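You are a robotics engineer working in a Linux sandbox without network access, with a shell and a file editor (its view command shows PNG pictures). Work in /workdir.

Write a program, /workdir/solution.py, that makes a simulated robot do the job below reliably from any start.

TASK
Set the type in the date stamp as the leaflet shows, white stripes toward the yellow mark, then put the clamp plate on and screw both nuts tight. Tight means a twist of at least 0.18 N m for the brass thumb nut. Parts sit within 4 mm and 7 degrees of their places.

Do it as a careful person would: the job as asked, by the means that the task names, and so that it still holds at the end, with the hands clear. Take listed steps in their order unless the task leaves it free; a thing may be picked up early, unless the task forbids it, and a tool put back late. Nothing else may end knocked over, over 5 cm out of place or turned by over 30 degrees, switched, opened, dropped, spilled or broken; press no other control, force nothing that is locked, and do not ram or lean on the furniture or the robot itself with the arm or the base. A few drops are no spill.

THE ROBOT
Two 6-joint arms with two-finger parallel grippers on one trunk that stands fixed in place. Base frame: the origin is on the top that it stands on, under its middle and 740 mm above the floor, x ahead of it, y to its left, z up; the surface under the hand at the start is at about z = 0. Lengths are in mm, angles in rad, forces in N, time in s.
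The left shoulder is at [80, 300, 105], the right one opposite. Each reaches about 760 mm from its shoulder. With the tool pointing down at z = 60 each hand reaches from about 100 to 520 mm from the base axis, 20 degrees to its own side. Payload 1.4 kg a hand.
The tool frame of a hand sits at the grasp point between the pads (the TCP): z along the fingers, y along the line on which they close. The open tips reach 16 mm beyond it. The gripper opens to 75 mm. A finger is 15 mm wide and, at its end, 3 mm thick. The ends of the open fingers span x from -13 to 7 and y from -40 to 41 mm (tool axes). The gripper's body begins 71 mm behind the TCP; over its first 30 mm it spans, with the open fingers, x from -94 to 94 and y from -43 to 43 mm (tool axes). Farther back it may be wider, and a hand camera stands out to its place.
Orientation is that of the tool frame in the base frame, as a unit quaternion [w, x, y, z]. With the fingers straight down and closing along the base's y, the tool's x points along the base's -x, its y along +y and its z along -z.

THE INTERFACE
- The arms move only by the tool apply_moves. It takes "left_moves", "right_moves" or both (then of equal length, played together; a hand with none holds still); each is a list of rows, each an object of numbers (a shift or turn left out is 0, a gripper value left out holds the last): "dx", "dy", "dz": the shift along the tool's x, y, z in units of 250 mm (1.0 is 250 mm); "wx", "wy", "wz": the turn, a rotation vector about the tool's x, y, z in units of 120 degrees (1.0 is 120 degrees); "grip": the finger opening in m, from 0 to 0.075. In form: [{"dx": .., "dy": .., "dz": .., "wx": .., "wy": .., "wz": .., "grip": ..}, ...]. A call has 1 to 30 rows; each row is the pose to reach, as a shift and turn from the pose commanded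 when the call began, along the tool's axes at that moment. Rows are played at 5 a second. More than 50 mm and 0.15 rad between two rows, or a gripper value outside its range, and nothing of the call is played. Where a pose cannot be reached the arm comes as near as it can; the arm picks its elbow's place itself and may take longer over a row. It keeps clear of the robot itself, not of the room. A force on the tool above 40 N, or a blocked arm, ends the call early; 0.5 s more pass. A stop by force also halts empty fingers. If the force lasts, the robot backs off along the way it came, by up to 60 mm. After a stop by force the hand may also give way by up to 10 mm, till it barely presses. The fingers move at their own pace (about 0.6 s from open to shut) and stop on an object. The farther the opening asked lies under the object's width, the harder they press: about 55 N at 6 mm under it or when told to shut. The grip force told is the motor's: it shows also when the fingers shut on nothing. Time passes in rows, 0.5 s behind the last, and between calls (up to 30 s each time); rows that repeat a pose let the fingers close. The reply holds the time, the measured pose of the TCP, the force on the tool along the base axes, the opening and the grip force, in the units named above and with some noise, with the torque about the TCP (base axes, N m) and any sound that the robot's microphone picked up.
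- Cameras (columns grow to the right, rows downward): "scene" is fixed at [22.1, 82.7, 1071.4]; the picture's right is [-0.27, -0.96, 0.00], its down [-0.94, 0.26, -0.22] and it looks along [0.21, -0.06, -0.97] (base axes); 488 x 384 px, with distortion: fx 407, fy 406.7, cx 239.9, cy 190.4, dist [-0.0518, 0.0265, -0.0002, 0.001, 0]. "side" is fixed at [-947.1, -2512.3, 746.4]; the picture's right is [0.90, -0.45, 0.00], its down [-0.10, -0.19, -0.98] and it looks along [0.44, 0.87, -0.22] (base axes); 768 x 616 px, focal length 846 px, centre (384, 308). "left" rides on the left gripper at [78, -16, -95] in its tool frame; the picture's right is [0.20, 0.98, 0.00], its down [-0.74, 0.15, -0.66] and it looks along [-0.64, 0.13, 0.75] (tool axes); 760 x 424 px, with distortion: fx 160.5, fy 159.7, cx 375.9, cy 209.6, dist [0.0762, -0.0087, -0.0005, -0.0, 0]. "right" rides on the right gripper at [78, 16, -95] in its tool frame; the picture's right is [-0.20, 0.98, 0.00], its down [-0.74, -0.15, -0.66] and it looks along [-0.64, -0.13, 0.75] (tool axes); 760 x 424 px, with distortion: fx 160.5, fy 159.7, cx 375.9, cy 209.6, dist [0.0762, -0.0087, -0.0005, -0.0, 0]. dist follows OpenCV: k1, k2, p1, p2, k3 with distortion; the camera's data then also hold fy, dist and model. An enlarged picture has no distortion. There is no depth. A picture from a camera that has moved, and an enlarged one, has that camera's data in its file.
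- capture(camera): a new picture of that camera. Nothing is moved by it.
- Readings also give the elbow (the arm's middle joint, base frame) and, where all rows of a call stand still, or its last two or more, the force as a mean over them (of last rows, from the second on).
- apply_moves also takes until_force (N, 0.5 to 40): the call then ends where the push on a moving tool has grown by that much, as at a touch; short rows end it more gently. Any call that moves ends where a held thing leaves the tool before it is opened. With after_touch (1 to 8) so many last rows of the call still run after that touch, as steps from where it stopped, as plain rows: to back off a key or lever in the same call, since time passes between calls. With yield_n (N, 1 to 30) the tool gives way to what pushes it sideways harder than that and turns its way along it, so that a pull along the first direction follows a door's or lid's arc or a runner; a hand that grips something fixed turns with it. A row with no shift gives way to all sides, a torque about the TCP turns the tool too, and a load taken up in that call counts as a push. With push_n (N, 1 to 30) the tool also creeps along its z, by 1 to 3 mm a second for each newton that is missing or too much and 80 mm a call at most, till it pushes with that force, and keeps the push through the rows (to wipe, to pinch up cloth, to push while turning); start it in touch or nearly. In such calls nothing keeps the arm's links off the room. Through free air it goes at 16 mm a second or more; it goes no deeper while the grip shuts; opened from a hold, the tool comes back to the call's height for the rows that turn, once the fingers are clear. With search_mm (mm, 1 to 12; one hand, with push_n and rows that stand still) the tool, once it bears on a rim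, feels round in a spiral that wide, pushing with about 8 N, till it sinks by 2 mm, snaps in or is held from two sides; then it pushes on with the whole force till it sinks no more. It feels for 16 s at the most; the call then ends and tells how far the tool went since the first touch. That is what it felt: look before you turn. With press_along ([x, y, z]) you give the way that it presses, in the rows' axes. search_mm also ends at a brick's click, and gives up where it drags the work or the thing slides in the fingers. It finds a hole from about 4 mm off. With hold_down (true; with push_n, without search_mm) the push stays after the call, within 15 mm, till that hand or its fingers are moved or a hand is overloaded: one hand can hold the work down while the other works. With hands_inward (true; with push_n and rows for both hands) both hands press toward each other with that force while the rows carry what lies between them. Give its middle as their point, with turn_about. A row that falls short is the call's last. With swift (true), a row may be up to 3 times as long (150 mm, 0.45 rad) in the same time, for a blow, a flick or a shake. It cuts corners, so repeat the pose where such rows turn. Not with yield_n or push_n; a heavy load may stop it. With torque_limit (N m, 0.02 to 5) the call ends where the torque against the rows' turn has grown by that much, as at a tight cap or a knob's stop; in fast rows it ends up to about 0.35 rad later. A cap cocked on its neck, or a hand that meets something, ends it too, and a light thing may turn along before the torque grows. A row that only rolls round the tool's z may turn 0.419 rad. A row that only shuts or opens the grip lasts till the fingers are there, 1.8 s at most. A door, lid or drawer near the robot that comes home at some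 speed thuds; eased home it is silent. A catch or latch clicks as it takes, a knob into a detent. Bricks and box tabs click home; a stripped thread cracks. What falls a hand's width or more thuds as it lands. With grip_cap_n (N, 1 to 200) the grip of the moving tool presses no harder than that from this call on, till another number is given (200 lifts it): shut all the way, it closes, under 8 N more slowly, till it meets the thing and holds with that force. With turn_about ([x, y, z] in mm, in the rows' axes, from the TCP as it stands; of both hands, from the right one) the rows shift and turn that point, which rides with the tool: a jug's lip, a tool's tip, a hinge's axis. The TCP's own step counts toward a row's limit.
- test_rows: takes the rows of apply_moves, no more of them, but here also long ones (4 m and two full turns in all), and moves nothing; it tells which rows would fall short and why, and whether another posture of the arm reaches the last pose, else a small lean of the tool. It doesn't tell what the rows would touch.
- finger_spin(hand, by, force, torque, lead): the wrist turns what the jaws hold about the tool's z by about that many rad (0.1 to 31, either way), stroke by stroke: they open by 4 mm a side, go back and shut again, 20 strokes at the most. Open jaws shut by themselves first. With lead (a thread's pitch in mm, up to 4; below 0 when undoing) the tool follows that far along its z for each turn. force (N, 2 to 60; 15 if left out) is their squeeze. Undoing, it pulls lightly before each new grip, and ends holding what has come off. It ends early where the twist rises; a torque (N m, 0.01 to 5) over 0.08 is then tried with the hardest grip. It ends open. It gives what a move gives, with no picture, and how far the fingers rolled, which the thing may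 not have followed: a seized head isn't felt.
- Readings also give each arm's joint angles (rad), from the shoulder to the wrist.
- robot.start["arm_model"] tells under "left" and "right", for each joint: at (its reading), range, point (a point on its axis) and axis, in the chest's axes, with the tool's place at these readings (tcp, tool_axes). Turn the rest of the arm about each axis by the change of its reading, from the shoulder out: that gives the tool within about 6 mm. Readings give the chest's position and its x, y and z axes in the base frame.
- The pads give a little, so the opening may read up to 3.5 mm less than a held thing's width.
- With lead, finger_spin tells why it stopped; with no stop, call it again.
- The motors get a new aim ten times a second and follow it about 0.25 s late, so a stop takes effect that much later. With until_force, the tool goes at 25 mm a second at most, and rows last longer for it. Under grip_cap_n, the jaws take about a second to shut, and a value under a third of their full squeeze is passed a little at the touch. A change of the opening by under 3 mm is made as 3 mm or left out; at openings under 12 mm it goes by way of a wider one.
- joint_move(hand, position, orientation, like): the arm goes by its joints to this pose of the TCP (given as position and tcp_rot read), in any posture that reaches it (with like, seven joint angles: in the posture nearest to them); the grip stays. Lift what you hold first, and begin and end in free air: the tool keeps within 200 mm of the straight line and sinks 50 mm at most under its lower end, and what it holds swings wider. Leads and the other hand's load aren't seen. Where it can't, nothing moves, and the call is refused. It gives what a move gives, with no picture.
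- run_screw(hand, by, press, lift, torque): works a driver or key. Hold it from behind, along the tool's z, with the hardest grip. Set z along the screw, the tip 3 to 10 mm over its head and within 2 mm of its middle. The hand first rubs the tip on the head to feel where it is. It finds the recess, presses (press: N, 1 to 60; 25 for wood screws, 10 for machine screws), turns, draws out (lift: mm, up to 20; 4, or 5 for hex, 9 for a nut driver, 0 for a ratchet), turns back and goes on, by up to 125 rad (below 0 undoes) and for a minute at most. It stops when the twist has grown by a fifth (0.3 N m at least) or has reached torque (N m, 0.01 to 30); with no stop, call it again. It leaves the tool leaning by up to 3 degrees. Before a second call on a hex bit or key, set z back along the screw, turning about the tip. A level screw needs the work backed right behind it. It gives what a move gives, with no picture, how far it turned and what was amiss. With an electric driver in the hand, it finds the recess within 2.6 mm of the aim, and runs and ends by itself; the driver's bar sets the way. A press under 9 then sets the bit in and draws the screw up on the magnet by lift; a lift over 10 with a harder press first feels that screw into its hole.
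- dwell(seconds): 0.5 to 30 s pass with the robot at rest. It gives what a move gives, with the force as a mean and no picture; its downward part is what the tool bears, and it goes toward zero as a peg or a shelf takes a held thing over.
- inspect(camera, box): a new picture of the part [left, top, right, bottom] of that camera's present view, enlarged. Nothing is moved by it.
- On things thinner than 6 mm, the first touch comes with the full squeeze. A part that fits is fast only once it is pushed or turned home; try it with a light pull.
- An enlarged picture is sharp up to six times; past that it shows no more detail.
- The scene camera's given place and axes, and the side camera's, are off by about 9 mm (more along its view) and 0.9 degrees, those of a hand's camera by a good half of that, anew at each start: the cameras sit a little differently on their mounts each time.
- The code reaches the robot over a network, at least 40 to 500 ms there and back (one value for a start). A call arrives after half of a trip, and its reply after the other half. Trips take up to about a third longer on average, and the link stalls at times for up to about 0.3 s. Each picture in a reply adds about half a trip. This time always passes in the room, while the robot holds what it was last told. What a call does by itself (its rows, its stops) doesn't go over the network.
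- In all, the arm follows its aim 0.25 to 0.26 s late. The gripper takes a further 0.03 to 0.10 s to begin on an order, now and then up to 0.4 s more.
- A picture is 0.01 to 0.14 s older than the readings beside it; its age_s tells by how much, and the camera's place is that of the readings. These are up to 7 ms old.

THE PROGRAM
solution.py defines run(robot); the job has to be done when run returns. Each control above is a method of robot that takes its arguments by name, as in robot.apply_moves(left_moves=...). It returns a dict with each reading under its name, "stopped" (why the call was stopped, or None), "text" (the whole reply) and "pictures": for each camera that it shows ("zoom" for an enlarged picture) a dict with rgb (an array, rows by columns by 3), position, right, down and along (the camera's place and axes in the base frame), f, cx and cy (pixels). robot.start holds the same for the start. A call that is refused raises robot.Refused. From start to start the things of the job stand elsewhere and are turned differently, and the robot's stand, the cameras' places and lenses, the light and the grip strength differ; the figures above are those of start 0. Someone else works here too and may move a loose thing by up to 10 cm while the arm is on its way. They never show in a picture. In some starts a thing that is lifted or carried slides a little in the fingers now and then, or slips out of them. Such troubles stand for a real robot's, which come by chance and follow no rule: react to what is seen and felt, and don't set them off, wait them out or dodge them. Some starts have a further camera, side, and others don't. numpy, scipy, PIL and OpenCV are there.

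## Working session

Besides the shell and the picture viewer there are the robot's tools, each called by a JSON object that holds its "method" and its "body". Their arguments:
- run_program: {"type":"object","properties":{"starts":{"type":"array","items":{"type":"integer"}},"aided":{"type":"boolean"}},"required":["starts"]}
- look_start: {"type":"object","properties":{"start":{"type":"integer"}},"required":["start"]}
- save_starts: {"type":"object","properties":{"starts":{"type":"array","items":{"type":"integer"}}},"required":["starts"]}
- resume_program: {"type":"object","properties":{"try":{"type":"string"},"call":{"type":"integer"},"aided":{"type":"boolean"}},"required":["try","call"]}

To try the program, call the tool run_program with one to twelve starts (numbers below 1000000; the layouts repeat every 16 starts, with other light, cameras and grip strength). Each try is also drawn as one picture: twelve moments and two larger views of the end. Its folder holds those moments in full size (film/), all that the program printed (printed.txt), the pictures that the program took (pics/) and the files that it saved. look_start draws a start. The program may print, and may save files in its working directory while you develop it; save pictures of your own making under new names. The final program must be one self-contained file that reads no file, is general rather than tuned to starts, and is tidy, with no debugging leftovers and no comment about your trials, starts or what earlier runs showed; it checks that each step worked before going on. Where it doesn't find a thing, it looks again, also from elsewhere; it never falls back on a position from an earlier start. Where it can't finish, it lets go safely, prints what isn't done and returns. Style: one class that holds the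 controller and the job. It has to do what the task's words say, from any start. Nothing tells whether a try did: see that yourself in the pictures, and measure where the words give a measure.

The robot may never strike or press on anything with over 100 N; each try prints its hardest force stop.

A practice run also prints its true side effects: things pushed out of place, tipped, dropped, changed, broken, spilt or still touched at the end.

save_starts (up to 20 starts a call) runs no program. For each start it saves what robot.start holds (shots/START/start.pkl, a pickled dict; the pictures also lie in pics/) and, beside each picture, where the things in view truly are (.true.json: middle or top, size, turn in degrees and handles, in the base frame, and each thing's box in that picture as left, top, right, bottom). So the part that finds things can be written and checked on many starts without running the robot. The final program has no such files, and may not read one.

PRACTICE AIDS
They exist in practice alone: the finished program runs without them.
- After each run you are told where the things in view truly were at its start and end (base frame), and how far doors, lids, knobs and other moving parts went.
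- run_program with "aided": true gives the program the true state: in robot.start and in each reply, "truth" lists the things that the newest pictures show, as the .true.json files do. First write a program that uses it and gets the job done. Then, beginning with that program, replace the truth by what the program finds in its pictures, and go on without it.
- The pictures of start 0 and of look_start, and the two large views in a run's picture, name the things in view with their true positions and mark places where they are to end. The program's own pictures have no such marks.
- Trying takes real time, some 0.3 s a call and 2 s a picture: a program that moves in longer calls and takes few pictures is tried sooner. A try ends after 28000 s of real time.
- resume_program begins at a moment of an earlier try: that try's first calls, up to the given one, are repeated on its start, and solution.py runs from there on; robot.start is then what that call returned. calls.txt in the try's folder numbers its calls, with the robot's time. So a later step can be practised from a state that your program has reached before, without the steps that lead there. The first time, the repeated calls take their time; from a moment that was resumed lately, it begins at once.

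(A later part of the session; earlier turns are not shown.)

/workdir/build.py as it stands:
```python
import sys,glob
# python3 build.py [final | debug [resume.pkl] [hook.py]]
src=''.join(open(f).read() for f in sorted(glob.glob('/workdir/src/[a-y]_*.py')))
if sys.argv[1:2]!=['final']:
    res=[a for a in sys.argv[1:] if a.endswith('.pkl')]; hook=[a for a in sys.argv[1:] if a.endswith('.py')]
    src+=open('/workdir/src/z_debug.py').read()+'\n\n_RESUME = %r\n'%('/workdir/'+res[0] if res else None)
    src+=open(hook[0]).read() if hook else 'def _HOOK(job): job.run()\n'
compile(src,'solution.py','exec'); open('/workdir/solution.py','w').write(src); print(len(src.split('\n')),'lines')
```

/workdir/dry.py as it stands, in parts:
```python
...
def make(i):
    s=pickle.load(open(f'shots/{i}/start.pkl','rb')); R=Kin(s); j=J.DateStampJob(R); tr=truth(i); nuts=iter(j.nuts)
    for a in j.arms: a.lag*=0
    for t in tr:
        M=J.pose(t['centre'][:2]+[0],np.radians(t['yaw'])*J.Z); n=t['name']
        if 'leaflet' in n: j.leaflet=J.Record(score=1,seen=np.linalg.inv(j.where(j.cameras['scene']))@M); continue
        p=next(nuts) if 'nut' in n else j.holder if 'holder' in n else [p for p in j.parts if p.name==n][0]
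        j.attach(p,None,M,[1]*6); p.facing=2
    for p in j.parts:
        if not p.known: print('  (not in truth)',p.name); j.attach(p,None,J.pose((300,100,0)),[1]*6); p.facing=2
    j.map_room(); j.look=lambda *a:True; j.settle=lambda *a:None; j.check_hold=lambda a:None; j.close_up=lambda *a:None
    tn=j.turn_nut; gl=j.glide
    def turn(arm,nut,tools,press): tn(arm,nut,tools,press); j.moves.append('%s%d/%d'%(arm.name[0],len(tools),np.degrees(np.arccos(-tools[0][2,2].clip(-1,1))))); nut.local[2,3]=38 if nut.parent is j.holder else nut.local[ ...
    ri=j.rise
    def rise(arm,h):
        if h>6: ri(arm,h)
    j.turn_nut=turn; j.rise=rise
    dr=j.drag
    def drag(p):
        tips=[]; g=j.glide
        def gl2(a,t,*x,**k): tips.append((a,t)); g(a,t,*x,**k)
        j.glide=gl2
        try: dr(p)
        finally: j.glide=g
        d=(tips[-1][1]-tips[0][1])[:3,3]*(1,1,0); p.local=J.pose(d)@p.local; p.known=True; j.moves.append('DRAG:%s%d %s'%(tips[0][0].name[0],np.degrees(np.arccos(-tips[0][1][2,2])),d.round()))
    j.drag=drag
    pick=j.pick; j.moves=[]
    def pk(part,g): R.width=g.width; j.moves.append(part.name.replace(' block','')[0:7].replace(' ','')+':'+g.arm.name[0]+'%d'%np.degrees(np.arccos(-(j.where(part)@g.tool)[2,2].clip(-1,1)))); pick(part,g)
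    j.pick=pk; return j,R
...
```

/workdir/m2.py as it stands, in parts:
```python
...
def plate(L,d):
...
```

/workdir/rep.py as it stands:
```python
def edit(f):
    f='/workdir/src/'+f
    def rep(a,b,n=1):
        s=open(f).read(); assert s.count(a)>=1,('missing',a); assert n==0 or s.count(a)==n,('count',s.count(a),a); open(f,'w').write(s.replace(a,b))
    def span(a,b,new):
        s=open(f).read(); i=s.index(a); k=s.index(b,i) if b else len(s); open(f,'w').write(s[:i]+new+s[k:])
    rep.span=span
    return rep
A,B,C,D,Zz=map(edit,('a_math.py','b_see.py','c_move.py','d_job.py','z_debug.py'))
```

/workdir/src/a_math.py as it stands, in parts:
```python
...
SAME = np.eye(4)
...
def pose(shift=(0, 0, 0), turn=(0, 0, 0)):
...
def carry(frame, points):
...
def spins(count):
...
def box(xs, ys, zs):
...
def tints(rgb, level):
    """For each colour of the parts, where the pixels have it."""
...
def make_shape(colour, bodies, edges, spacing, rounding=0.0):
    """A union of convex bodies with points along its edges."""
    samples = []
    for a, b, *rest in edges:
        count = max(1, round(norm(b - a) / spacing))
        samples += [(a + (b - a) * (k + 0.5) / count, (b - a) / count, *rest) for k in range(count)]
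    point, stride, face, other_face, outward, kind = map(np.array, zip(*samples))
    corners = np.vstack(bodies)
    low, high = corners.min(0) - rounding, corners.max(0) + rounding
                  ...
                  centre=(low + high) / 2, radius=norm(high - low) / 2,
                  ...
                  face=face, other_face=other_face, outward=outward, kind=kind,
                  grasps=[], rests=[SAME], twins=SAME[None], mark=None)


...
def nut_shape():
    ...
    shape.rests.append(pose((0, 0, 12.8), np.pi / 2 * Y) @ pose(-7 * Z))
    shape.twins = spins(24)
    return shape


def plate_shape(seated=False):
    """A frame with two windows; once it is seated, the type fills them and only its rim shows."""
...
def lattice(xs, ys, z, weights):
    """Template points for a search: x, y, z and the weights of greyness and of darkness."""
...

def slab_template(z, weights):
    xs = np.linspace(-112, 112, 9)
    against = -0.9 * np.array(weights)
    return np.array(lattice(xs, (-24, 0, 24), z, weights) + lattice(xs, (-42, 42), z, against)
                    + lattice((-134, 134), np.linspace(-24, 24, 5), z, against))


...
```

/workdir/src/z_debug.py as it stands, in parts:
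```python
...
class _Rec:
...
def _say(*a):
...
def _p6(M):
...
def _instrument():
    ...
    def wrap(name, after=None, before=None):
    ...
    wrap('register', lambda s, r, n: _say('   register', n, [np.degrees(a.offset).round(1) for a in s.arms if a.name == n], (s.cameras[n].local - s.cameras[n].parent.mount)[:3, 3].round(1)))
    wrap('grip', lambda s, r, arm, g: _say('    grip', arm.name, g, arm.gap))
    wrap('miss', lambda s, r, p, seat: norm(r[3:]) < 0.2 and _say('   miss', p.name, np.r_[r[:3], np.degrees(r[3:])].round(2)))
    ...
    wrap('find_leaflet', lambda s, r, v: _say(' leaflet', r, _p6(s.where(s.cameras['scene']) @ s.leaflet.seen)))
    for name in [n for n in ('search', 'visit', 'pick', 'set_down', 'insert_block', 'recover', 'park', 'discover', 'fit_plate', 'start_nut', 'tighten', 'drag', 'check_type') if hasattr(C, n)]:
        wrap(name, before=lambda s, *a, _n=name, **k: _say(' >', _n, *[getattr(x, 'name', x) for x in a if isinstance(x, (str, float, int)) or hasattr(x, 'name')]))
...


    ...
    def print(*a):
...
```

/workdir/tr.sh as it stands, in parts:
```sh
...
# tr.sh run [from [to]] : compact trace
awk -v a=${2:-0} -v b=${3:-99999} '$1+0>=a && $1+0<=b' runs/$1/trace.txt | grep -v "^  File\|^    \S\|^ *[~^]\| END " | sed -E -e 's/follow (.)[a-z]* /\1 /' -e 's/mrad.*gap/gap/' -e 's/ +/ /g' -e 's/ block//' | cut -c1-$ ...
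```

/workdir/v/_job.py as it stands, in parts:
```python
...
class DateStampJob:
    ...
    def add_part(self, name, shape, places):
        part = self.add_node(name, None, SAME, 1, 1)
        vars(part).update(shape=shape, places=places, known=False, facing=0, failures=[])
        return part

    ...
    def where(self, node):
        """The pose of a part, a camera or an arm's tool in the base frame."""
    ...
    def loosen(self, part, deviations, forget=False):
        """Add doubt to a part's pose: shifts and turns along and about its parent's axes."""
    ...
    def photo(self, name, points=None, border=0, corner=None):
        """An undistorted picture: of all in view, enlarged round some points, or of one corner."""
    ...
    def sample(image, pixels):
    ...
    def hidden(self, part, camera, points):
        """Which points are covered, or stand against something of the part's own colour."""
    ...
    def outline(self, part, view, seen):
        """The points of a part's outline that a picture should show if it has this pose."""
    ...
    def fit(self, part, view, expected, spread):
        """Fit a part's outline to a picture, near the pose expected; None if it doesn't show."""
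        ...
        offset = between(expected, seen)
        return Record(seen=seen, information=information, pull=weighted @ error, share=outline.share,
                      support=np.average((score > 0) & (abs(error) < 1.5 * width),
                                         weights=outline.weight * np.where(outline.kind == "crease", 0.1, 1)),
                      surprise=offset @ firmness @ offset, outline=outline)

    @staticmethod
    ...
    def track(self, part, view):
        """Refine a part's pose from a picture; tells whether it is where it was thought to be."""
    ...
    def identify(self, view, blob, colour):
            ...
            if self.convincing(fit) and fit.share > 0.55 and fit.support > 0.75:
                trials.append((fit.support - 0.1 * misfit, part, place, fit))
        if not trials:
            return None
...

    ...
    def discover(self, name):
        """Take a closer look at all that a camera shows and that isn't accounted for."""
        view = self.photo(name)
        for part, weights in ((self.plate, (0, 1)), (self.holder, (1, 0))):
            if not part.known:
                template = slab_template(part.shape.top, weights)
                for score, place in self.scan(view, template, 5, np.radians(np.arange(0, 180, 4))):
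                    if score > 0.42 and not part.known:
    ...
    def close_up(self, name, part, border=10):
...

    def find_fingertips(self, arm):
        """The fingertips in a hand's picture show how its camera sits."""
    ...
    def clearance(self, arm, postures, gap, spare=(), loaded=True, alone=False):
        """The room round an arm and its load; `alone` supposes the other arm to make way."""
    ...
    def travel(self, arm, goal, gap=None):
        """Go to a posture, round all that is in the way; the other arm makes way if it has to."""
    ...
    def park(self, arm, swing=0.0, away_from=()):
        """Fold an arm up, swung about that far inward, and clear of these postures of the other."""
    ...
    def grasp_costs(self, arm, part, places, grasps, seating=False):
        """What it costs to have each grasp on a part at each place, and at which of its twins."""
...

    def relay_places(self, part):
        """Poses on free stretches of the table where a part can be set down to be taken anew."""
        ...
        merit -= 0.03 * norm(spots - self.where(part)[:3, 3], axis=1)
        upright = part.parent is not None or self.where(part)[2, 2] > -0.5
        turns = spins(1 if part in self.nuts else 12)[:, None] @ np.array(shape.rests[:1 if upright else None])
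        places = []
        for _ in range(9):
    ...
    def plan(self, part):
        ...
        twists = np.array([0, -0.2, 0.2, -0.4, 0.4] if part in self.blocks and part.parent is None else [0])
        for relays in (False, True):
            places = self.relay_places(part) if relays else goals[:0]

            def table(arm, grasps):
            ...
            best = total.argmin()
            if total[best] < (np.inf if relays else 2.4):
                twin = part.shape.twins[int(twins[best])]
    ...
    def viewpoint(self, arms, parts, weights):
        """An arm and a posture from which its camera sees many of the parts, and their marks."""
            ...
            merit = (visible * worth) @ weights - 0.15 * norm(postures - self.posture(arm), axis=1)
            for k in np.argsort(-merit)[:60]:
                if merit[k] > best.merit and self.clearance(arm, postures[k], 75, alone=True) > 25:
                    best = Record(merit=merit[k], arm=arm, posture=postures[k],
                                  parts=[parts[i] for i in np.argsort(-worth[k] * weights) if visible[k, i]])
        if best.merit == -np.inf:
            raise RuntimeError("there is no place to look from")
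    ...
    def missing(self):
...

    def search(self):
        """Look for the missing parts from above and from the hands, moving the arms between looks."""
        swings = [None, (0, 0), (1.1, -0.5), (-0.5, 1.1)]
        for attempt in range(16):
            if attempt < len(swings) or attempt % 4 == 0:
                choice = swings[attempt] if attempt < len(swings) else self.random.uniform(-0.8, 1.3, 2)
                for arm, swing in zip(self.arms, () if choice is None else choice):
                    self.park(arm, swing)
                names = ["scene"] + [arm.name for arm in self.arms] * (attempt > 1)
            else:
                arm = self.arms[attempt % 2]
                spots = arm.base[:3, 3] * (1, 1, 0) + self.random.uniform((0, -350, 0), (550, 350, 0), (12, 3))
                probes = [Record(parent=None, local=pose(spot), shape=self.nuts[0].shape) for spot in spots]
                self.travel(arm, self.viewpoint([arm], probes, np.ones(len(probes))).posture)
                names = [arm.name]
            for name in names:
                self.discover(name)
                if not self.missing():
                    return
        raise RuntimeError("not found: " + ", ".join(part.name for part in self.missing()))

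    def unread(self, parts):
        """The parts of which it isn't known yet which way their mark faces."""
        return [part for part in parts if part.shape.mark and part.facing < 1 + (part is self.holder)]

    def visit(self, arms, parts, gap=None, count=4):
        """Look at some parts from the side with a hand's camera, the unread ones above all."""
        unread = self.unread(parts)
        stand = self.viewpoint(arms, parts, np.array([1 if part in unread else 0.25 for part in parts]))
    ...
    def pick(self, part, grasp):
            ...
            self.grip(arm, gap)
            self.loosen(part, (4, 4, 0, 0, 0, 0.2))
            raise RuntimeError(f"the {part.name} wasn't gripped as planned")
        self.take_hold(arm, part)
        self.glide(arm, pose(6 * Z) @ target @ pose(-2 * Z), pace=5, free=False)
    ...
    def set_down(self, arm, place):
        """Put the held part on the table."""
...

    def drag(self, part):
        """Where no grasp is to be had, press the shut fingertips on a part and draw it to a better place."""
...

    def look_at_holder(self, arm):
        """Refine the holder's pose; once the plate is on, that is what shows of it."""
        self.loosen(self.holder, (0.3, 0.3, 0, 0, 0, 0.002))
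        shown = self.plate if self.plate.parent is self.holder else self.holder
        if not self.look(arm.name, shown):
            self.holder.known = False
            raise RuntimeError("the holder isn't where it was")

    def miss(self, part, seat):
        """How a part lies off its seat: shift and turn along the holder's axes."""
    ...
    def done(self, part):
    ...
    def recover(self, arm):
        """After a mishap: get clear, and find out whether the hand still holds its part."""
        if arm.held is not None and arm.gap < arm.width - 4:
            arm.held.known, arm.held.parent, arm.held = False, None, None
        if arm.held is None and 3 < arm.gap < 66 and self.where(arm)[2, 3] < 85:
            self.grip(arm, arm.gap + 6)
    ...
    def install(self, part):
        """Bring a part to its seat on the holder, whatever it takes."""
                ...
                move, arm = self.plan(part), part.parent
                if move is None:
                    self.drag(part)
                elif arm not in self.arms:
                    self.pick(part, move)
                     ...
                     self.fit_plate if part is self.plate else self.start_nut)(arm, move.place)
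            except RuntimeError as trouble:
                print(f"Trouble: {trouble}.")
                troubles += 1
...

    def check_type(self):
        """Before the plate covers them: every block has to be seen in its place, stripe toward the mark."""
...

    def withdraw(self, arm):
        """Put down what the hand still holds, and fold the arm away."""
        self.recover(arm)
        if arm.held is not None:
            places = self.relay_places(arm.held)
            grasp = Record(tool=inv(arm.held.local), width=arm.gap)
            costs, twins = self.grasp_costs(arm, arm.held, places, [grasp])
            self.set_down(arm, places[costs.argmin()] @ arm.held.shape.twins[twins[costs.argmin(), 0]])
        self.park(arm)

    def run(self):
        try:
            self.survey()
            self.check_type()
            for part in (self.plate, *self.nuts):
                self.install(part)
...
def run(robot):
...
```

View /workdir/v/m.png

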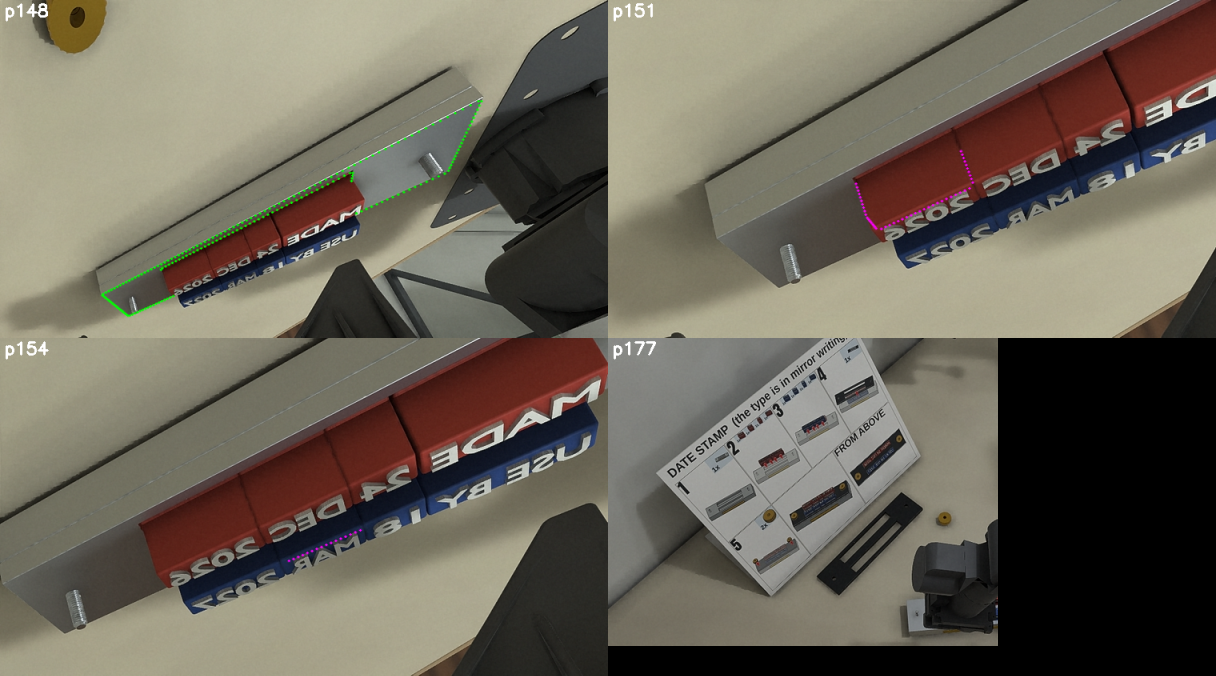

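```bash
cd /workdir && cat > e1.py <<'E'
from rep import *
# --- nut leniency
A("grasps=[], rests=[SAME], twins=SAME[None], mark=None)","grasps=[], rests=[SAME], twins=SAME[None], mark=None, leniency=0.0)")
A('''    shape.twins = spins(24)
''','''    shape.twins = spins(24)
    shape.leniency = 0.14    # the knurl may mirror the table
''')
B('''        return Record(seen=seen, information=information, pull=weighted @ error, share=outline.share,
                      support=np.average((score > 0) & (abs(error) < 1.5 * width),
                                         weights=outline.weight * np.where(outline.kind == "crease", 0.1, 1)),
                      surprise=offset @ firmness @ offset, outline=outline)
''','''        support = np.average((score > 0) & (abs(error) < 1.5 * width),
                             weights=outline.weight * np.where(outline.kind == "crease", 0.1, 1))
        return Record(seen=seen, information=information, pull=weighted @ error, outline=outline,
                      share=outline.share, support=support + part.shape.leniency,
                      surprise=offset @ firmness @ offset)
''')
# --- priors on resting poses
B("known=False, facing=0, failures=[])","known=False, upset=False, facing=0, failures=[])")
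B('''                trials.append((fit.support - 0.1 * misfit, part, place, fit))
''','''                unlikely = 0.2 * (place[2, 2] < 0.9 and not part.upset) + 0.05 * (place[2, 2] < -0.9)
                trials.append((fit.support - 0.1 * misfit - unlikely, part, place, fit))
''')
# --- holder re-found
A('''def slab_template(z, weights):
    xs = np.linspace(-112, 112, 9)
    against = -0.9 * np.array(weights)
    return np.array(lattice(xs, (-24, 0, 24), z, weights) + lattice(xs, (-42, 42), z, against)
''','''def slab_template(z, weights, bare):
    """The holder or the plate; unless it is bare, only its ends count."""
    xs = np.linspace(-112, 112, 9) if bare else np.array([-114, -98, -82, 82, 98, 114])
    against = -0.9 * np.array(weights)
    return np.array(lattice(xs, (-24, 0, 24), z, weights) + lattice(xs, (-42, 42), z, against)
''')
B('''        view = self.photo(name)
        for part, weights in ((self.plate, (0, 1)), (self.holder, (1, 0))):
            if not part.known:
                template = slab_template(part.shape.top, weights)
''','''        if not self.holder.known and self.holder.facing:
            self.holder.known = self.follow_holder(name, 5)
        view = self.photo(name)
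        for part, weights in ((self.plate, (0, 1)), (self.holder, (1, 0))):
            if not part.known:
                bare = all(other.parent is not part for other in self.parts)
                template = slab_template(part.shape.top, weights, bare)
''')
B('''    def find_fingertips(self, arm):''','''    def follow_holder(self, name, shift):
        """Refine the holder's pose, as it may have slid; once the plate is on, that is what shows of it."""
        self.loosen(self.holder, shift * np.array([1, 1, 0, 0, 0, 0.007]))
        shown = self.plate if self.plate.parent is self.holder else self.holder
        return self.track(shown, self.close_up(name, shown))

    def fills(self, block, view):
        """Whether a block's colour shows where it should stand; None if that place is hidden."""
        half = block.shape.corners[:, 0].max() - 2
        points = carry(self.where(block), box(np.linspace(-half, half, 9), (-5, 0, 5), (16, 22, 28)))
        pixels = self.pixels(view, carry(inv(self.where(view.camera)), points))
        clear = ~self.hidden(block, view.camera, points) & ((pixels > 0) & (pixels < view.size)).all(1)
        if clear.sum() < 10:
            return None
        return tints(self.sample(view.rgb, pixels[clear]), view.level)[block.shape.colour].mean() > 0.2

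    def find_fingertips(self, arm):''')
D.span("    def look_at_holder(self, arm):","    def miss(self","""    def look_at_holder(self, arm):
        if not self.follow_holder(arm.name, 0.3) and not self.follow_holder(arm.name, 2):
            self.holder.known = False
            raise RuntimeError("the holder isn't where it was")

""")
# --- viewpoint
C('''            for k in np.argsort(-merit)[:60]:
                if merit[k] > best.merit and self.clearance(arm, postures[k], 75, alone=True) > 25:
                    best = Record(merit=merit[k], arm=arm, posture=postures[k],
                                  parts=[parts[i] for i in np.argsort(-worth[k] * weights) if visible[k, i]])
''','''            merit[self.clearance(arm, postures, 75, alone=True) < 25] = -np.inf
            k = merit.argmax()
            if merit[k] > best.merit:
                best = Record(merit=merit[k], arm=arm, posture=postures[k],
                              parts=[parts[i] for i in np.argsort(-worth[k] * weights) if visible[k, i]])
''')
# --- search
D.span("    def search(self):","    def unread(self",'''    def search(self):
        """Look for the missing parts from above and from the hands, moving the arms between looks."""
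        swings = [(), (0, 0), (1.1, -0.5), (-0.5, 1.1)]
        for attempt in range(32):
            if attempt < len(swings) or attempt % 4 == 0:
                choice = swings[attempt] if attempt < len(swings) else self.random.uniform(-0.8, 1.3, 2)
                for arm, swing in zip(self.arms, choice):
                    self.park(arm, swing)
                names = ["scene"] + [arm.name for arm in self.arms] * (attempt > 1)
            else:
                names = [self.roam(self.arms[attempt % 2])]
            for name in names:
                self.discover(name)
                if not self.missing():
                    return
        raise LookupError("not found: " + ", ".join(part.name for part in self.missing()))

    def roam(self, arm):
        """Point a hand's camera at some stretch of the table; gives the camera's name."""
        spots = arm.base[:3, 3] * (1, 1, 0) + self.random.uniform((0, -350, 0), (550, 350, 0), (12, 3))
        probes = [Record(parent=None, local=pose(spot), shape=self.nuts[0].shape) for spot in spots]
        try:
            self.travel(arm, self.viewpoint([arm], probes, np.ones(len(probes))).posture)
        except RuntimeError:
            self.recover(arm)
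        return arm.name

''')
# --- planning with more rests
C("    def relay_places(self, part):","    def relay_places(self, part, rests):")
C('''        upright = part.parent is not None or self.where(part)[2, 2] > -0.5
        turns = spins(1 if part in self.nuts else 12)[:, None] @ np.array(shape.rests[:1 if upright else None])
''','''        turns = spins(12)[:, None] @ np.array(rests)
''')
C('''        for relays in (False, True):
            places = self.relay_places(part) if relays else goals[:0]
''','''        for rests in ([], part.shape.rests[:1], part.shape.rests):
            places = self.relay_places(part, rests) if rests else goals[:0]
''')
C("(np.inf if relays else 2.4)","(np.inf if rests else 2.4)")
D.span("    def withdraw(self, arm):","    def run(self):",'''    def withdraw(self, arm):
        """Put down what the hand still holds, and fold the arm away."""
        self.recover(arm)
        if arm.held is not None:
            self.lay_aside(arm)
        self.park(arm)

''')
D("    def drag(self, part):",'''    def lay_aside(self, arm):
        """Put the held part on a free stretch of the table, upright or else tilted as it is held."""
        part = arm.held
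        tilted = self.where(part).copy()
        tilted[:3, 3] = 0
        tilted[2, 3] = part.shape.rounding - carry(tilted, part.shape.corners)[:, 2].min()
        for rest in (SAME, tilted, pose(12 * Z) @ tilted):
            places = self.relay_places(part, [rest])
            costs, twins = self.grasp_costs(arm, part, places, [Record(tool=inv(part.local), width=arm.gap)])
            if np.isfinite(costs).any():
                self.set_down(arm, places[costs.argmin()] @ part.shape.twins[twins[costs.argmin(), 0]])
                if rest is not SAME:
                    self.lose(part)
                return
        raise RuntimeError(f"there is no place to put the {part.name} down")

    def lose(self, part):
        """Note that a part has to be searched for, and may have tumbled."""
        part.known, part.parent, part.upset = False, None, True
        if part is self.plate:
            part.shape = plate_shape()

    def drag(self, part):''')
D("            arm.held.known, arm.held.parent, arm.held = False, None, None\n","            self.lose(arm.held)\n            arm.held = None\n")
D('''                if move is None:
                    self.drag(part)
''','''                if move is None and arm in self.arms:
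                    self.lay_aside(arm)
                elif move is None:
                    self.drag(part)
''')
D('''            self.loosen(part, (4, 4, 0, 0, 0, 0.2))
''','''            self.loosen(part, (4, 4, 0, 0, 0, 0.2))
            part.upset = True
''')
D.span("    def check_type(self):","    def withdraw(self",'''    def set_type(self):
        """Set all blocks, and see that each still stands in its place before the plate covers them."""
        for _ in range(3):
            for block in self.blocks:
                self.install(block)
            verdicts = dict.fromkeys(range(len(self.blocks)))
            for _ in range(3):
                unseen = [k for k, verdict in verdicts.items() if not verdict]
                if unseen:
                    stand = self.viewpoint(self.arms, [self.blocks[k] for k in unseen], np.ones(len(unseen)))
                    self.travel(stand.arm, stand.posture)
                    if self.follow_holder(stand.arm.name, 0.3):
                        view = self.close_up(stand.arm.name, self.holder)
                        verdicts.update({k: verdict for k in unseen
                                         if (verdict := self.fills(self.blocks[k], view)) is not None})
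            for k, verdict in verdicts.items():
                if verdict is not None and not verdict:
                    self.lose(self.blocks[k])
            if all(self.done(block) for block in self.blocks):
                return
        raise RuntimeError("the type doesn't stay in its place")

''')
D("            self.check_type()\n","            self.set_type()\n")
D('''        except RuntimeError as trouble:
            print(f"Giving up''','''        except (RuntimeError, LookupError) as trouble:
            print(f"Giving up''')
Zz("'drag', 'check_type')","'drag', 'set_type', 'lay_aside', 'roam')")
Zz("    wrap('grip',","    wrap('fills', lambda s, r, b, v: _say('   fills', b.name, r))\n    wrap('follow_holder', lambda s, r, n, sh: _say('   holder', n, r, _p6(s.holder.local)))\n    wrap('grip',")
E
python3 e1.py && sed -i 's/j.look=lambda \*a:True;/j.look=j.follow_holder=j.fills=lambda *a:True;/' dry.py && cat dryall.sh && time python3 dry.py 0 3
```

```text
(python3 dry.py 0 1 2 3 4 5 6 7 > d1.txt 2>&1 &  python3 dry.py 8 9 10 11 12 13 14 15 > d2.txt 2>&1; wait); cat d1.txt d2.txt | uniq -c | cut -c5-330
The type is set and both nuts are tight.
0 sim 368 cpu 3 16 redday:r0 redmon:l0 redyea:r0 redyea:r0 redwor:l0 blueda:r0 bluemo:r0 blueye:l0 bluewo:r0 clampp:r0 nut1:r0 r27/0 r36/0 nut2:r0 r27/0 r35/0
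The type is set and both nuts are tight.
3 sim 432 cpu 7 21 redday:l0 redmon:r24 redmon:l0 redyea:l24 redyea:l0 redwor:r42 redwor:l0 blueda:l0 bluemo:r12 bluemo:l0 DRAG:l40 [-57.  57.  -0.] blueye:l42 blueye:l0 bluewo:l12 clampp:r20 nut1:r0 r27/0 l35/0 nut2:l12 l27/11 l36/0
real	0m10.749s
user	0m19.479s
sys	0m0.306s
```

```bash
cd /workdir && python3 build.py
```

```text
1955 lines
```

{"method": "run_program", "body": {"starts": [49,51,55,61]}}

```text
start 49: the program ran to its end; ended at 1020 s after 571 calls; force stops 0; side effects: none; picture: runs/027_start49/film.png
truly, at the start (base frame, mm): type holder middle [214.0, -59.0, 24.0], turned -4.0 degrees; red word block middle [299.0, -159.0, 17.0], turned -122.0 degrees; red day block middle [301.0, -211.0, 17.0], turned -173.0 degrees; red month block middle [359.0, 27.0, 17.0], turned -131.0 degrees; red year block middle [393.0, -255.0, 17.0], turned -23.0 degrees; blue word block middle [424.0, -343.0, 17.0], turned -167.0 degrees; blue day block middle [206.0, 204.0, 17.0], turned -26.0 degrees; blue month block middle [306.0, -273.0, 17.0], turned -3.0 degrees; blue year block middle [152.0, 58.0, 17.0], turned -90.0 degrees; clamp plate middle [452.0, 30.0, 4.0], turned -103.0 degrees; brass thumb nut middle [351.0, 209.0, 7.0], turned 105.0 degrees; brass thumb nut middle [352.0, -181.0, 7.0], turned -179.0 degrees; date stamp leaflet middle [629.0, -50.0, 133.0], turned -90.0 degrees
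truly, at the end (base frame, mm): type holder middle [214.0, -61.0, 24.0], turned -3.0 degrees; red word block middle [255.0, -48.0, 37.0], turned -3.0 degrees; red day block middle [223.0, -47.0, 37.0], turned -3.0 degrees; red month block middle [199.0, -46.0, 37.0], turned -3.0 degrees; red year block middle [167.0, -44.0, 37.0], turned -3.0 degrees; blue word block middle [253.0, -78.0, 37.0], turned -3.0 degrees; blue day block middle [221.0, -76.0, 37.0], turned -3.0 degrees; blue month block middle [197.0, -75.0, 37.0], turned -3.0 degrees; blue year block middle [165.0, -74.0, 37.0], turned -3.0 degrees; clamp plate middle [213.0, -60.0, 34.0], turned 177.0 degrees; brass thumb nut middle [317.0, -66.0, 45.0], turned 81.0 degrees; brass thumb nut middle [110.0, -56.0, 45.0], turned 142.0 degrees; date stamp leaflet middle [629.0, -50.0, 133.0], turned -90.0 degrees
Trouble: the right arm stopped short (None).
Trouble: the right arm stopped short (None).
Trouble: the right arm stopped short (None).
Trouble: the right arm stopped short (None).
The type is set and both nuts are tight.
sim 1020 s, wall 1500 s, 571 calls

start 51: the program ran to its end; ended at 961 s after 686 calls; force stops 0; side effects: none; picture: runs/027_start51/film.png
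truly, at the start (base frame, mm): type holder middle [297.0, 127.0, 24.0], turned 99.0 degrees; red word block middle [583.0, -64.0, 17.0], turned -137.0 degrees; red day block middle [127.0, 75.0, 17.0], turned -154.0 degrees; red month block middle [505.0, -55.0, 17.0], turned -148.0 degrees; red year block middle [486.0, -5.0, 17.0], turned 143.0 degrees; blue word block middle [468.0, 103.0, 17.0], turned 99.0 degrees; blue day block middle [331.0, -36.0, 17.0], turned 157.0 degrees; blue month block middle [33.0, 81.0, 17.0], turned 108.0 degrees; blue year block middle [676.0, 32.0, 17.0], turned 144.0 degrees; clamp plate middle [345.0, -118.0, 4.0], turned 175.0 degrees; brass thumb nut middle [524.0, -174.0, 7.0], turned -98.0 degrees; brass thumb nut middle [-7.0, -152.0, 7.0], turned -97.0 degrees; date stamp leaflet middle [374.0, -349.0, 133.0], turned -179.0 degrees
truly, at the end (base frame, mm): type holder middle [297.0, 126.0, 24.0], turned 100.0 degrees; red word block middle [275.0, 164.0, 37.0], turned 100.0 degrees; red day block middle [281.0, 132.0, 37.0], turned 100.0 degrees; red month block middle [284.0, 109.0, 37.0], turned 100.0 degrees; red year block middle [290.0, 77.0, 37.0], turned 100.0 degrees; blue word block middle [305.0, 170.0, 37.0], turned 100.0 degrees; blue day block middle [310.0, 137.0, 37.0], turned 100.0 degrees; blue month block middle [314.0, 114.0, 37.0], turned 100.0 degrees; blue year block middle [319.0, 82.0, 37.0], turned 100.0 degrees; clamp plate middle [298.0, 126.0, 34.0], turned -80.0 degrees; brass thumb nut middle [315.0, 24.0, 45.0], turned 141.0 degrees; brass thumb nut middle [279.0, 229.0, 45.0], turned -11.0 degrees; date stamp leaflet middle [374.0, -349.0, 133.0], turned -179.0 degrees
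Trouble: the right arm stopped short (stopped in row 3 (right hand): the held thing left the tool; the commanded pose is now the measured one).
Trouble: the right arm stopped short (stopped in row 1 (right hand): the held thing left the tool; the commanded pose is now the measured one).
Trouble: the left arm stopped short (stopped in row 3 (left hand): the held thing left the tool; the commanded pose is now the measured one).
Trouble: the holder isn't where it was.
Trouble: the holder isn't where it was.
The type is set and both nuts are tight.
sim 961 s, wall 1482 s, 686 calls

start 55: the program ran to its end; ended at 412 s after 354 calls; force stops 0; side effects: none; picture: runs/027_start55/film.png
truly, at the start (base frame, mm): type holder middle [383.0, -32.0, 24.0], turned -178.0 degrees; red word block middle [651.0, -168.0, 17.0], turned 151.0 degrees; red day block middle [194.0, -153.0, 17.0], turned -83.0 degrees; red month block middle [497.0, 130.0, 17.0], turned 163.0 degrees; red year block middle [91.0, 24.0, 17.0], turned 91.0 degrees; blue word block middle [304.0, -192.0, 17.0], turned -168.0 degrees; blue day block middle [317.0, 137.0, 17.0], turned 40.0 degrees; blue month block middle [-11.0, -107.0, 17.0], turned -124.0 degrees; blue year block middle [634.0, 89.0, 17.0], turned -45.0 degrees; clamp plate middle [414.0, -128.0, 4.0], turned -179.0 degrees; brass thumb nut middle [722.0, -10.0, 7.0], turned -40.0 degrees; brass thumb nut middle [206.0, -30.0, 7.0], turned 167.0 degrees; date stamp leaflet middle [383.0, -343.0, 133.0], turned -177.0 degrees
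truly, at the end (base frame, mm): type holder middle [383.0, -32.0, 24.0], turned -178.0 degrees; red word block middle [343.0, -48.0, 37.0], turned -178.0 degrees; red day block middle [376.0, -47.0, 37.0], turned -178.0 degrees; red month block middle [399.0, -46.0, 37.0], turned -178.0 degrees; red year block middle [431.0, -44.0, 37.0], turned -178.0 degrees; blue word block middle [304.0, -192.0, 17.0], turned -168.0 degrees; blue day block middle [374.0, -17.0, 37.0], turned -178.0 degrees; blue month block middle [-11.0, -107.0, 17.0], turned -124.0 degrees; blue year block middle [634.0, 89.0, 17.0], turned -45.0 degrees; clamp plate middle [330.0, -113.0, 4.0], turned -179.0 degrees; brass thumb nut middle [722.0, -10.0, 7.0], turned -40.0 degrees; brass thumb nut middle [206.0, -30.0, 7.0], turned 167.0 degrees; date stamp leaflet middle [383.0, -343.0, 133.0], turned -177.0 degrees
Trouble: the red month block doesn't go into its slot.
Trouble: the red word block wasn't gripped as planned.
Trouble: the red word block wasn't gripped as planned.
Trouble: no way is free for the right arm.
Trouble: no way is free for the right arm.
Trouble: no way is free for the right arm.
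Trouble: no way is free for the right arm.
Trouble: no way is free for the right arm.
Trouble: no way is free for the right arm.
Trouble: no way is free for the right arm.
Trouble: no way is free for the right arm.
Trouble: the right arm stopped short (None).
Giving up: the blue month block isn't in its place.
Not done: blue month block, blue year block, blue word block, clamp plate, nut 1, nut 2.
sim 412 s, wall 562 s, 354 calls

start 61: the program ran to its end; ended at 792 s after 551 calls; force stops 0; side effects: none; picture: runs/027_start61/film.png
truly, at the start (base frame, mm): type holder middle [258.0, 166.0, 24.0], turned -135.0 degrees; red word block middle [451.0, 472.0, 17.0], turned -43.0 degrees; red day block middle [448.0, 143.0, 17.0], turned 43.0 degrees; red month block middle [198.0, 364.0, 17.0], turned -168.0 degrees; red year block middle [141.0, 59.0, 17.0], turned 164.0 degrees; blue word block middle [162.0, -107.0, 17.0], turned 89.0 degrees; blue day block middle [348.0, 366.0, 17.0], turned 101.0 degrees; blue month block middle [287.0, -17.0, 17.0], turned -113.0 degrees; blue year block middle [392.0, 292.0, 17.0], turned 133.0 degrees; clamp plate middle [301.0, 94.0, 4.0], turned -133.0 degrees; brass thumb nut middle [430.0, 196.0, 7.0], turned -24.0 degrees; brass thumb nut middle [36.0, 88.0, 7.0], turned 59.0 degrees; date stamp leaflet middle [480.0, -56.0, 133.0], turned -135.0 degrees
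truly, at the end (base frame, mm): type holder middle [258.0, 166.0, 24.0], turned -135.0 degrees; red word block middle [239.0, 127.0, 37.0], turned -135.0 degrees; red day block middle [263.0, 150.0, 37.0], turned -135.0 degrees; red month block middle [280.0, 166.0, 37.0], turned -135.0 degrees; red year block middle [302.0, 189.0, 37.0], turned -136.0 degrees; blue word block middle [218.0, 148.0, 37.0], turned -135.0 degrees; blue day block middle [241.0, 171.0, 37.0], turned -136.0 degrees; blue month block middle [258.0, 187.0, 37.0], turned -135.0 degrees; blue year block middle [281.0, 209.0, 37.0], turned -136.0 degrees; clamp plate middle [257.0, 166.0, 34.0], turned 45.0 degrees; brass thumb nut middle [332.0, 239.0, 45.0], turned -41.0 degrees; brass thumb nut middle [184.0, 93.0, 45.0], turned 93.0 degrees; date stamp leaflet middle [480.0, -56.0, 133.0], turned -135.0 degrees
Trouble: the left arm stopped short (None).
Trouble: the red word block has been moved.
The type is set and both nuts are tight.
sim 792 s, wall 1236 s, 551 calls
```

```bash
cd /workdir; grep -n -B7 -A3 "PRINT Trouble" runs/027_start49/trace.txt | sed -E -e 's/follow (.)[a-z]* /\1 /' -e 's/ +/ /g' -e 's/ block//' | cut -c1-230 | head -60; grep -h TURN runs/027_start{49,51,61}/trace.txt | grep True | cut -c1-120
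```

```text
840- 519 p151 939.8 fit nut 2 right sup 0.79 share 1.00 surp 0.0 [-0.1 -0.2 0.1 0. -0. -0.1]
841- 519 p151 939.8 look right nut 2 True [103.3 0.1 38.9 0. -0. 19.6] facing 0
842- 520 p151 941.8 grip right 0 24.5
843- 521 p151 946.7 r [326.1 -71.2 57.9] err [ 0.5 0.3 -0.9] mrad [ 0. 0. 2. -5. 0. -6.] [0 1 0 1 1 1] gap 24.5 F [0.8, 0.8, 0.4] M 0.07
844- 522 p151 950.1 REPLY apply_moves ['stopped in row 10 (right hand): the torque grew by the amount asked; the commanded pose is now the measured one']
845- 522 p151 950.1 r [326.1 -71.3 57.6] err [ 0.5 0.2 -0.9] mrad [ 59. 89. -125. 32. -1. -696.] [0 0 1 0 1 1] gap 24.5 F [-1.7, 0.6, 0.9] M -0.05
846- 523 p151 951.5 r [326.2 -71.7 57.7] err [ 0.6 -0.3 -0.8] mrad [ 7. 1. 0. -9. -4. -62.] [0 0 1 0 1 1] gap 24.5 F [-1.3, -0.4, 0.0] M 0.46
847: 524 p151 952.7 PRINT Trouble: the right arm stopped short (None).
848- 524 p151 952.7 > recover left
849- 524 p151 952.7 > recover right
850- 525 p151 954.0 grip right 30.5 30.5
--
855- 530 p152 963.1 holder right True [222.4 -65.2 0.8 -0.1 0.1 -3.3]
856- 531 p153 963.1 fit nut 2 right sup 0.69 share 1.00 surp 1.0 [-0.9 -0.7 -0.3 -0. 0. -0.2]
857- 531 p153 963.1 look right nut 2 True [103.2 -0. 39.1 0. -0. 19.6] facing 0
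858- 532 p153 966.7 r [324.7 -71.4 60.8] err [-0.5 0.4 1.1] mrad [ 2. -1. -4. 5. 1. 1.] [1 1 1 0 0 0] gap 38.5 F [0.4, -0.5, 1.7] M -0.03
859- 533 p153 967.9 grip right 0 24.2
860- 534 p153 969.2 REPLY apply_moves ['stopped in row 2 (right hand): the torque grew by the amount asked; the commanded pose is now the measured one']
861- 534 p153 969.2 r [325.3 -71.4 60.8] err [0.1 0.3 1.9] mrad [ 73. -225. 303. -81. -2. -1567.] [0 1 0 1 0 1] gap 24.0 F [1.2, 2.4, 1.3] M -0.24
862: 535 p153 970.5 PRINT Trouble: the right arm stopped short (None).
863- 535 p153 970.5 > recover left
864- 535 p153 970.5 > recover right
865- 536 p153 972.1 grip right 30.0 30.0
--
870- 540 p154 976.4 holder right True [222.1 -65.6 0.8 -0.1 0.1 -3.5]
871- 541 p155 976.4 fit nut 2 right sup 0.73 share 1.00 surp 0.6 [-0.6 -0.7 -0.2 -0. 0. -0.2]
872- 541 p155 976.4 look right nut 2 True [103.1 -0. 39.1 0. -0. 19.6] facing 0
873- 542 p155 979.7 r [324.3 -71.7 60.5] err [-0.7 0.8 0.8] mrad [ 3. -5. 3. -4. 1. 1.] [0 1 1 0 1 1] gap 38.0 F [0.8, 0.3, 2.3] M 0.07
874- 543 p155 980.9 grip right 0 24.5
875- 544 p155 982.2 REPLY apply_moves ['stopped in row 2 (right hand): the torque grew by the amount asked; the commanded pose is now the measured one']
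876- 544 p155 982.2 r [324.6 -71. 60.4] err [-0.3 1.5 1.5] mrad [ 75. -223. 302. -80. 1. -1577.] [0 1 0 1 1 1] gap 24.0 F [2.3, 3.7, 2.1] M -0.31
877: 545 p155 983.5 PRINT Trouble: the right arm stopped short (None).
878- 545 p155 983.5 > recover left
879- 545 p155 983.5 > recover right
880- 546 p155 984.8 grip right 30.0 30.0
--
885- 550 p156 988.8 holder right True [222. -65.9 0.8 -0.1 0.1 -3.5]
886- 551 p157 988.8 fit nut 2 right sup 0.67 share 1.00 surp 0.3 [-0.4 -0.4 -0.3 -0. 0. -0.1]
887- 551 p157 988.8 look right nut 2 True [103.1 -0.1 39. 0. -0. 19.6] facing 0
888- 552 p157 992.1 r [325.1 -72.4 60.4] err [0.3 0.2 0.9] mrad [-1. -3. 0. -0. 2. -5.] [0 1 1 0 1 0] gap 38.0 F [0.7, 0.9, 1.4] M -0.02
889- 553 p157 993.4 grip right 0 24.5
890- 554 p157 994.7 REPLY apply_moves ['stopped in row 2 (right hand): the torque grew by the amount asked; the commanded pose is now the measured one']
891- 554 p157 994.7 r [325.4 -71.6 60.7] err [0.5 0.9 1.9] mrad [ 76. -223. 302. -82. -7. -1572.] [0 1 0 1 0 1] gap 24.2 F [1.6, 3.6, 2.3] M -0.33
892: 555 p157 996.0 PRINT Trouble: the right arm stopped short (None).
893- 555 p157 996.0 > recover left
894- 555 p157 996.0 > recover right
895- 556 p157 997.5 grip right 30.2 30.2
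 415 p131  690.2    TURN True 26 twist 0.63 [0.12, 0.07, 0.07] z 38.6
 565 p159 1009.1    TURN True 35 twist 0.61 [0.15, 0.08, 0.07] z 39.0
 572 p189  724.2    TURN True 35 twist 0.49 [0.12, 0.13, 0.1] z 38.3
 680 p209  955.7    TURN True 36 twist 0.6 [0.07, 0.14, 0.12] z 38.3
 437 p165  558.0    TURN True 36 twist 0.49 [0.1, 0.07, 0.15] z 38.3
 544 p185  784.2    TURN True 35 twist 0.56 [0.11, 0.05, 0.11] z 38.0
```

```bash
cd /workdir && cat > tb.sh <<'E'
#!/bin/bash
# tb.sh run [before] [after] : context of troubles
grep -B${2:-6} -A${3:-0} "PRINT Trouble" runs/$1/trace.txt | sed -E -e 's/follow (.)[a-z]* /\1 /' -e 's/mrad.*gap/gap/' -e 's/ +/ /g' -e 's/ block//' -e 's/the commanded pose is now the measured one//' | cut -c1-${W:-150}
E
chmod +x tb.sh; ./tb.sh 027_start51 5 0;  grep -n "identify" runs/027_start51/trace.txt | grep -v None | awk '$1+0>150' | sed -E 's/ +/ /g' | cut -c1-140 | awk '{ if ($0 !~ /-?0\.[0-9]? +-?0\.[0-9]? +-?0\.[0-9]? /) print }' | head
```

```text
 162 p79 153.6 r [576.9 -59.5 32. ] err [ 1. 0.1 -0.1] gap 29.4 F [-9.6, -4.5, -1.2] M 0.08
 163 p79 154.6 r [580.4 -56.6 25.8] err [ 0.1 -1.2 0.3] gap 29.4 F [-6.0, -2.3, 0.2] M 0.05
 164 p79 155.6 grip right 0 16.4
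 165 p79 156.6 r [579.3 -56.5 27.6] err [-0. -0.1 -5.3] gap 16.4 F [0.4, -0.3, -2.6] M 0.03
 166 p79 158.6 REPLY apply_moves ['stopped in row 3 (right hand): the held thing left the tool; ']
 166 p79 158.6 PRINT Trouble: the right arm stopped short (stopped in row 3 (right hand): the held thing left the tool; ).
 166 p79 158.6 > recover left
 166 p79 158.6 > recover right
 167 p79 159.8 REPLY apply_moves ['stopped in row 1 (right hand): the held thing left the tool; ']
 167 p79 159.8 PRINT Trouble: the right arm stopped short (stopped in row 1 (right hand): the held thing left the tool; ).
--
 388 p147 414.1 l [ 338.8 -109. 28.8] err [-2. 0.4 3.3] gap 65.8 F [-0.7, -2.9, 3.3] M 0.04
 389 p147 415.3 l [ 342.8 -108.6 17.7] err [-1.1 1. 0.7] gap 65.8 F [-5.8, 10.8, -0.7] M 0.01
 390 p147 416.8 grip left 0 57.2
 391 p147 417.8 l [ 342.7 -108.7 20.2] err [-0.5 0.8 -4.7] gap 57.2 F [0.6, -0.9, -0.7] M -0.06
 392 p147 419.6 REPLY apply_moves ['stopped in row 3 (left hand): the held thing left the tool; ']
 392 p147 419.6 PRINT Trouble: the left arm stopped short (stopped in row 3 (left hand): the held thing left the tool; ).
--
 416 p153 446.2 r [249.3 122.3 87.8] err [ 5. -0.3 -3.7] gap 57.2 F [-3.9, -7.1, -4.9] M -0.08
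 417 p154 446.2 fit holder right sup 1.00 share 0.07 surp 1.6 [ 2.1 -0. 3.4 -0.1 -0.4 0.2]
 417 p154 446.2 holder right False [293.8 133.2 0.2 -0.3 -0.3 100.7]
 418 p155 446.2 fit holder right sup 1.00 share 0.07 surp 1.6 [ 2.8 -0.2 3.3 -0.1 -0.5 0.2]
 418 p155 446.2 holder right False [293.8 133.2 0.2 -0.3 -0.3 100.7]
 418 p155 446.2 PRINT Trouble: the holder isn't where it was.
--
 421 p157 447.7 r [248.5 121.7 87. ] err [ 3.4 -0.5 -4.5] gap 57.2 F [-1.3, -3.4, -4.0] M 0.03
 422 p158 447.7 fit holder right sup 1.00 share 0.07 surp 1.9 [ 2.5 0.4 3.6 0. -0.5 -0.1]
 422 p158 447.7 holder right False [294.5 133. 0.3 -0.3 -0.3 101. ]
 423 p159 447.7 fit holder right sup 1.00 share 0.07 surp 1.7 [ 3.4 0.2 3.4 -0. -0.5 -0.2]
 423 p159 447.7 holder right False [294.5 133. 0.3 -0.3 -0.3 101. ]
 423 p159 447.7 PRINT Trouble: the holder isn't where it was.
```

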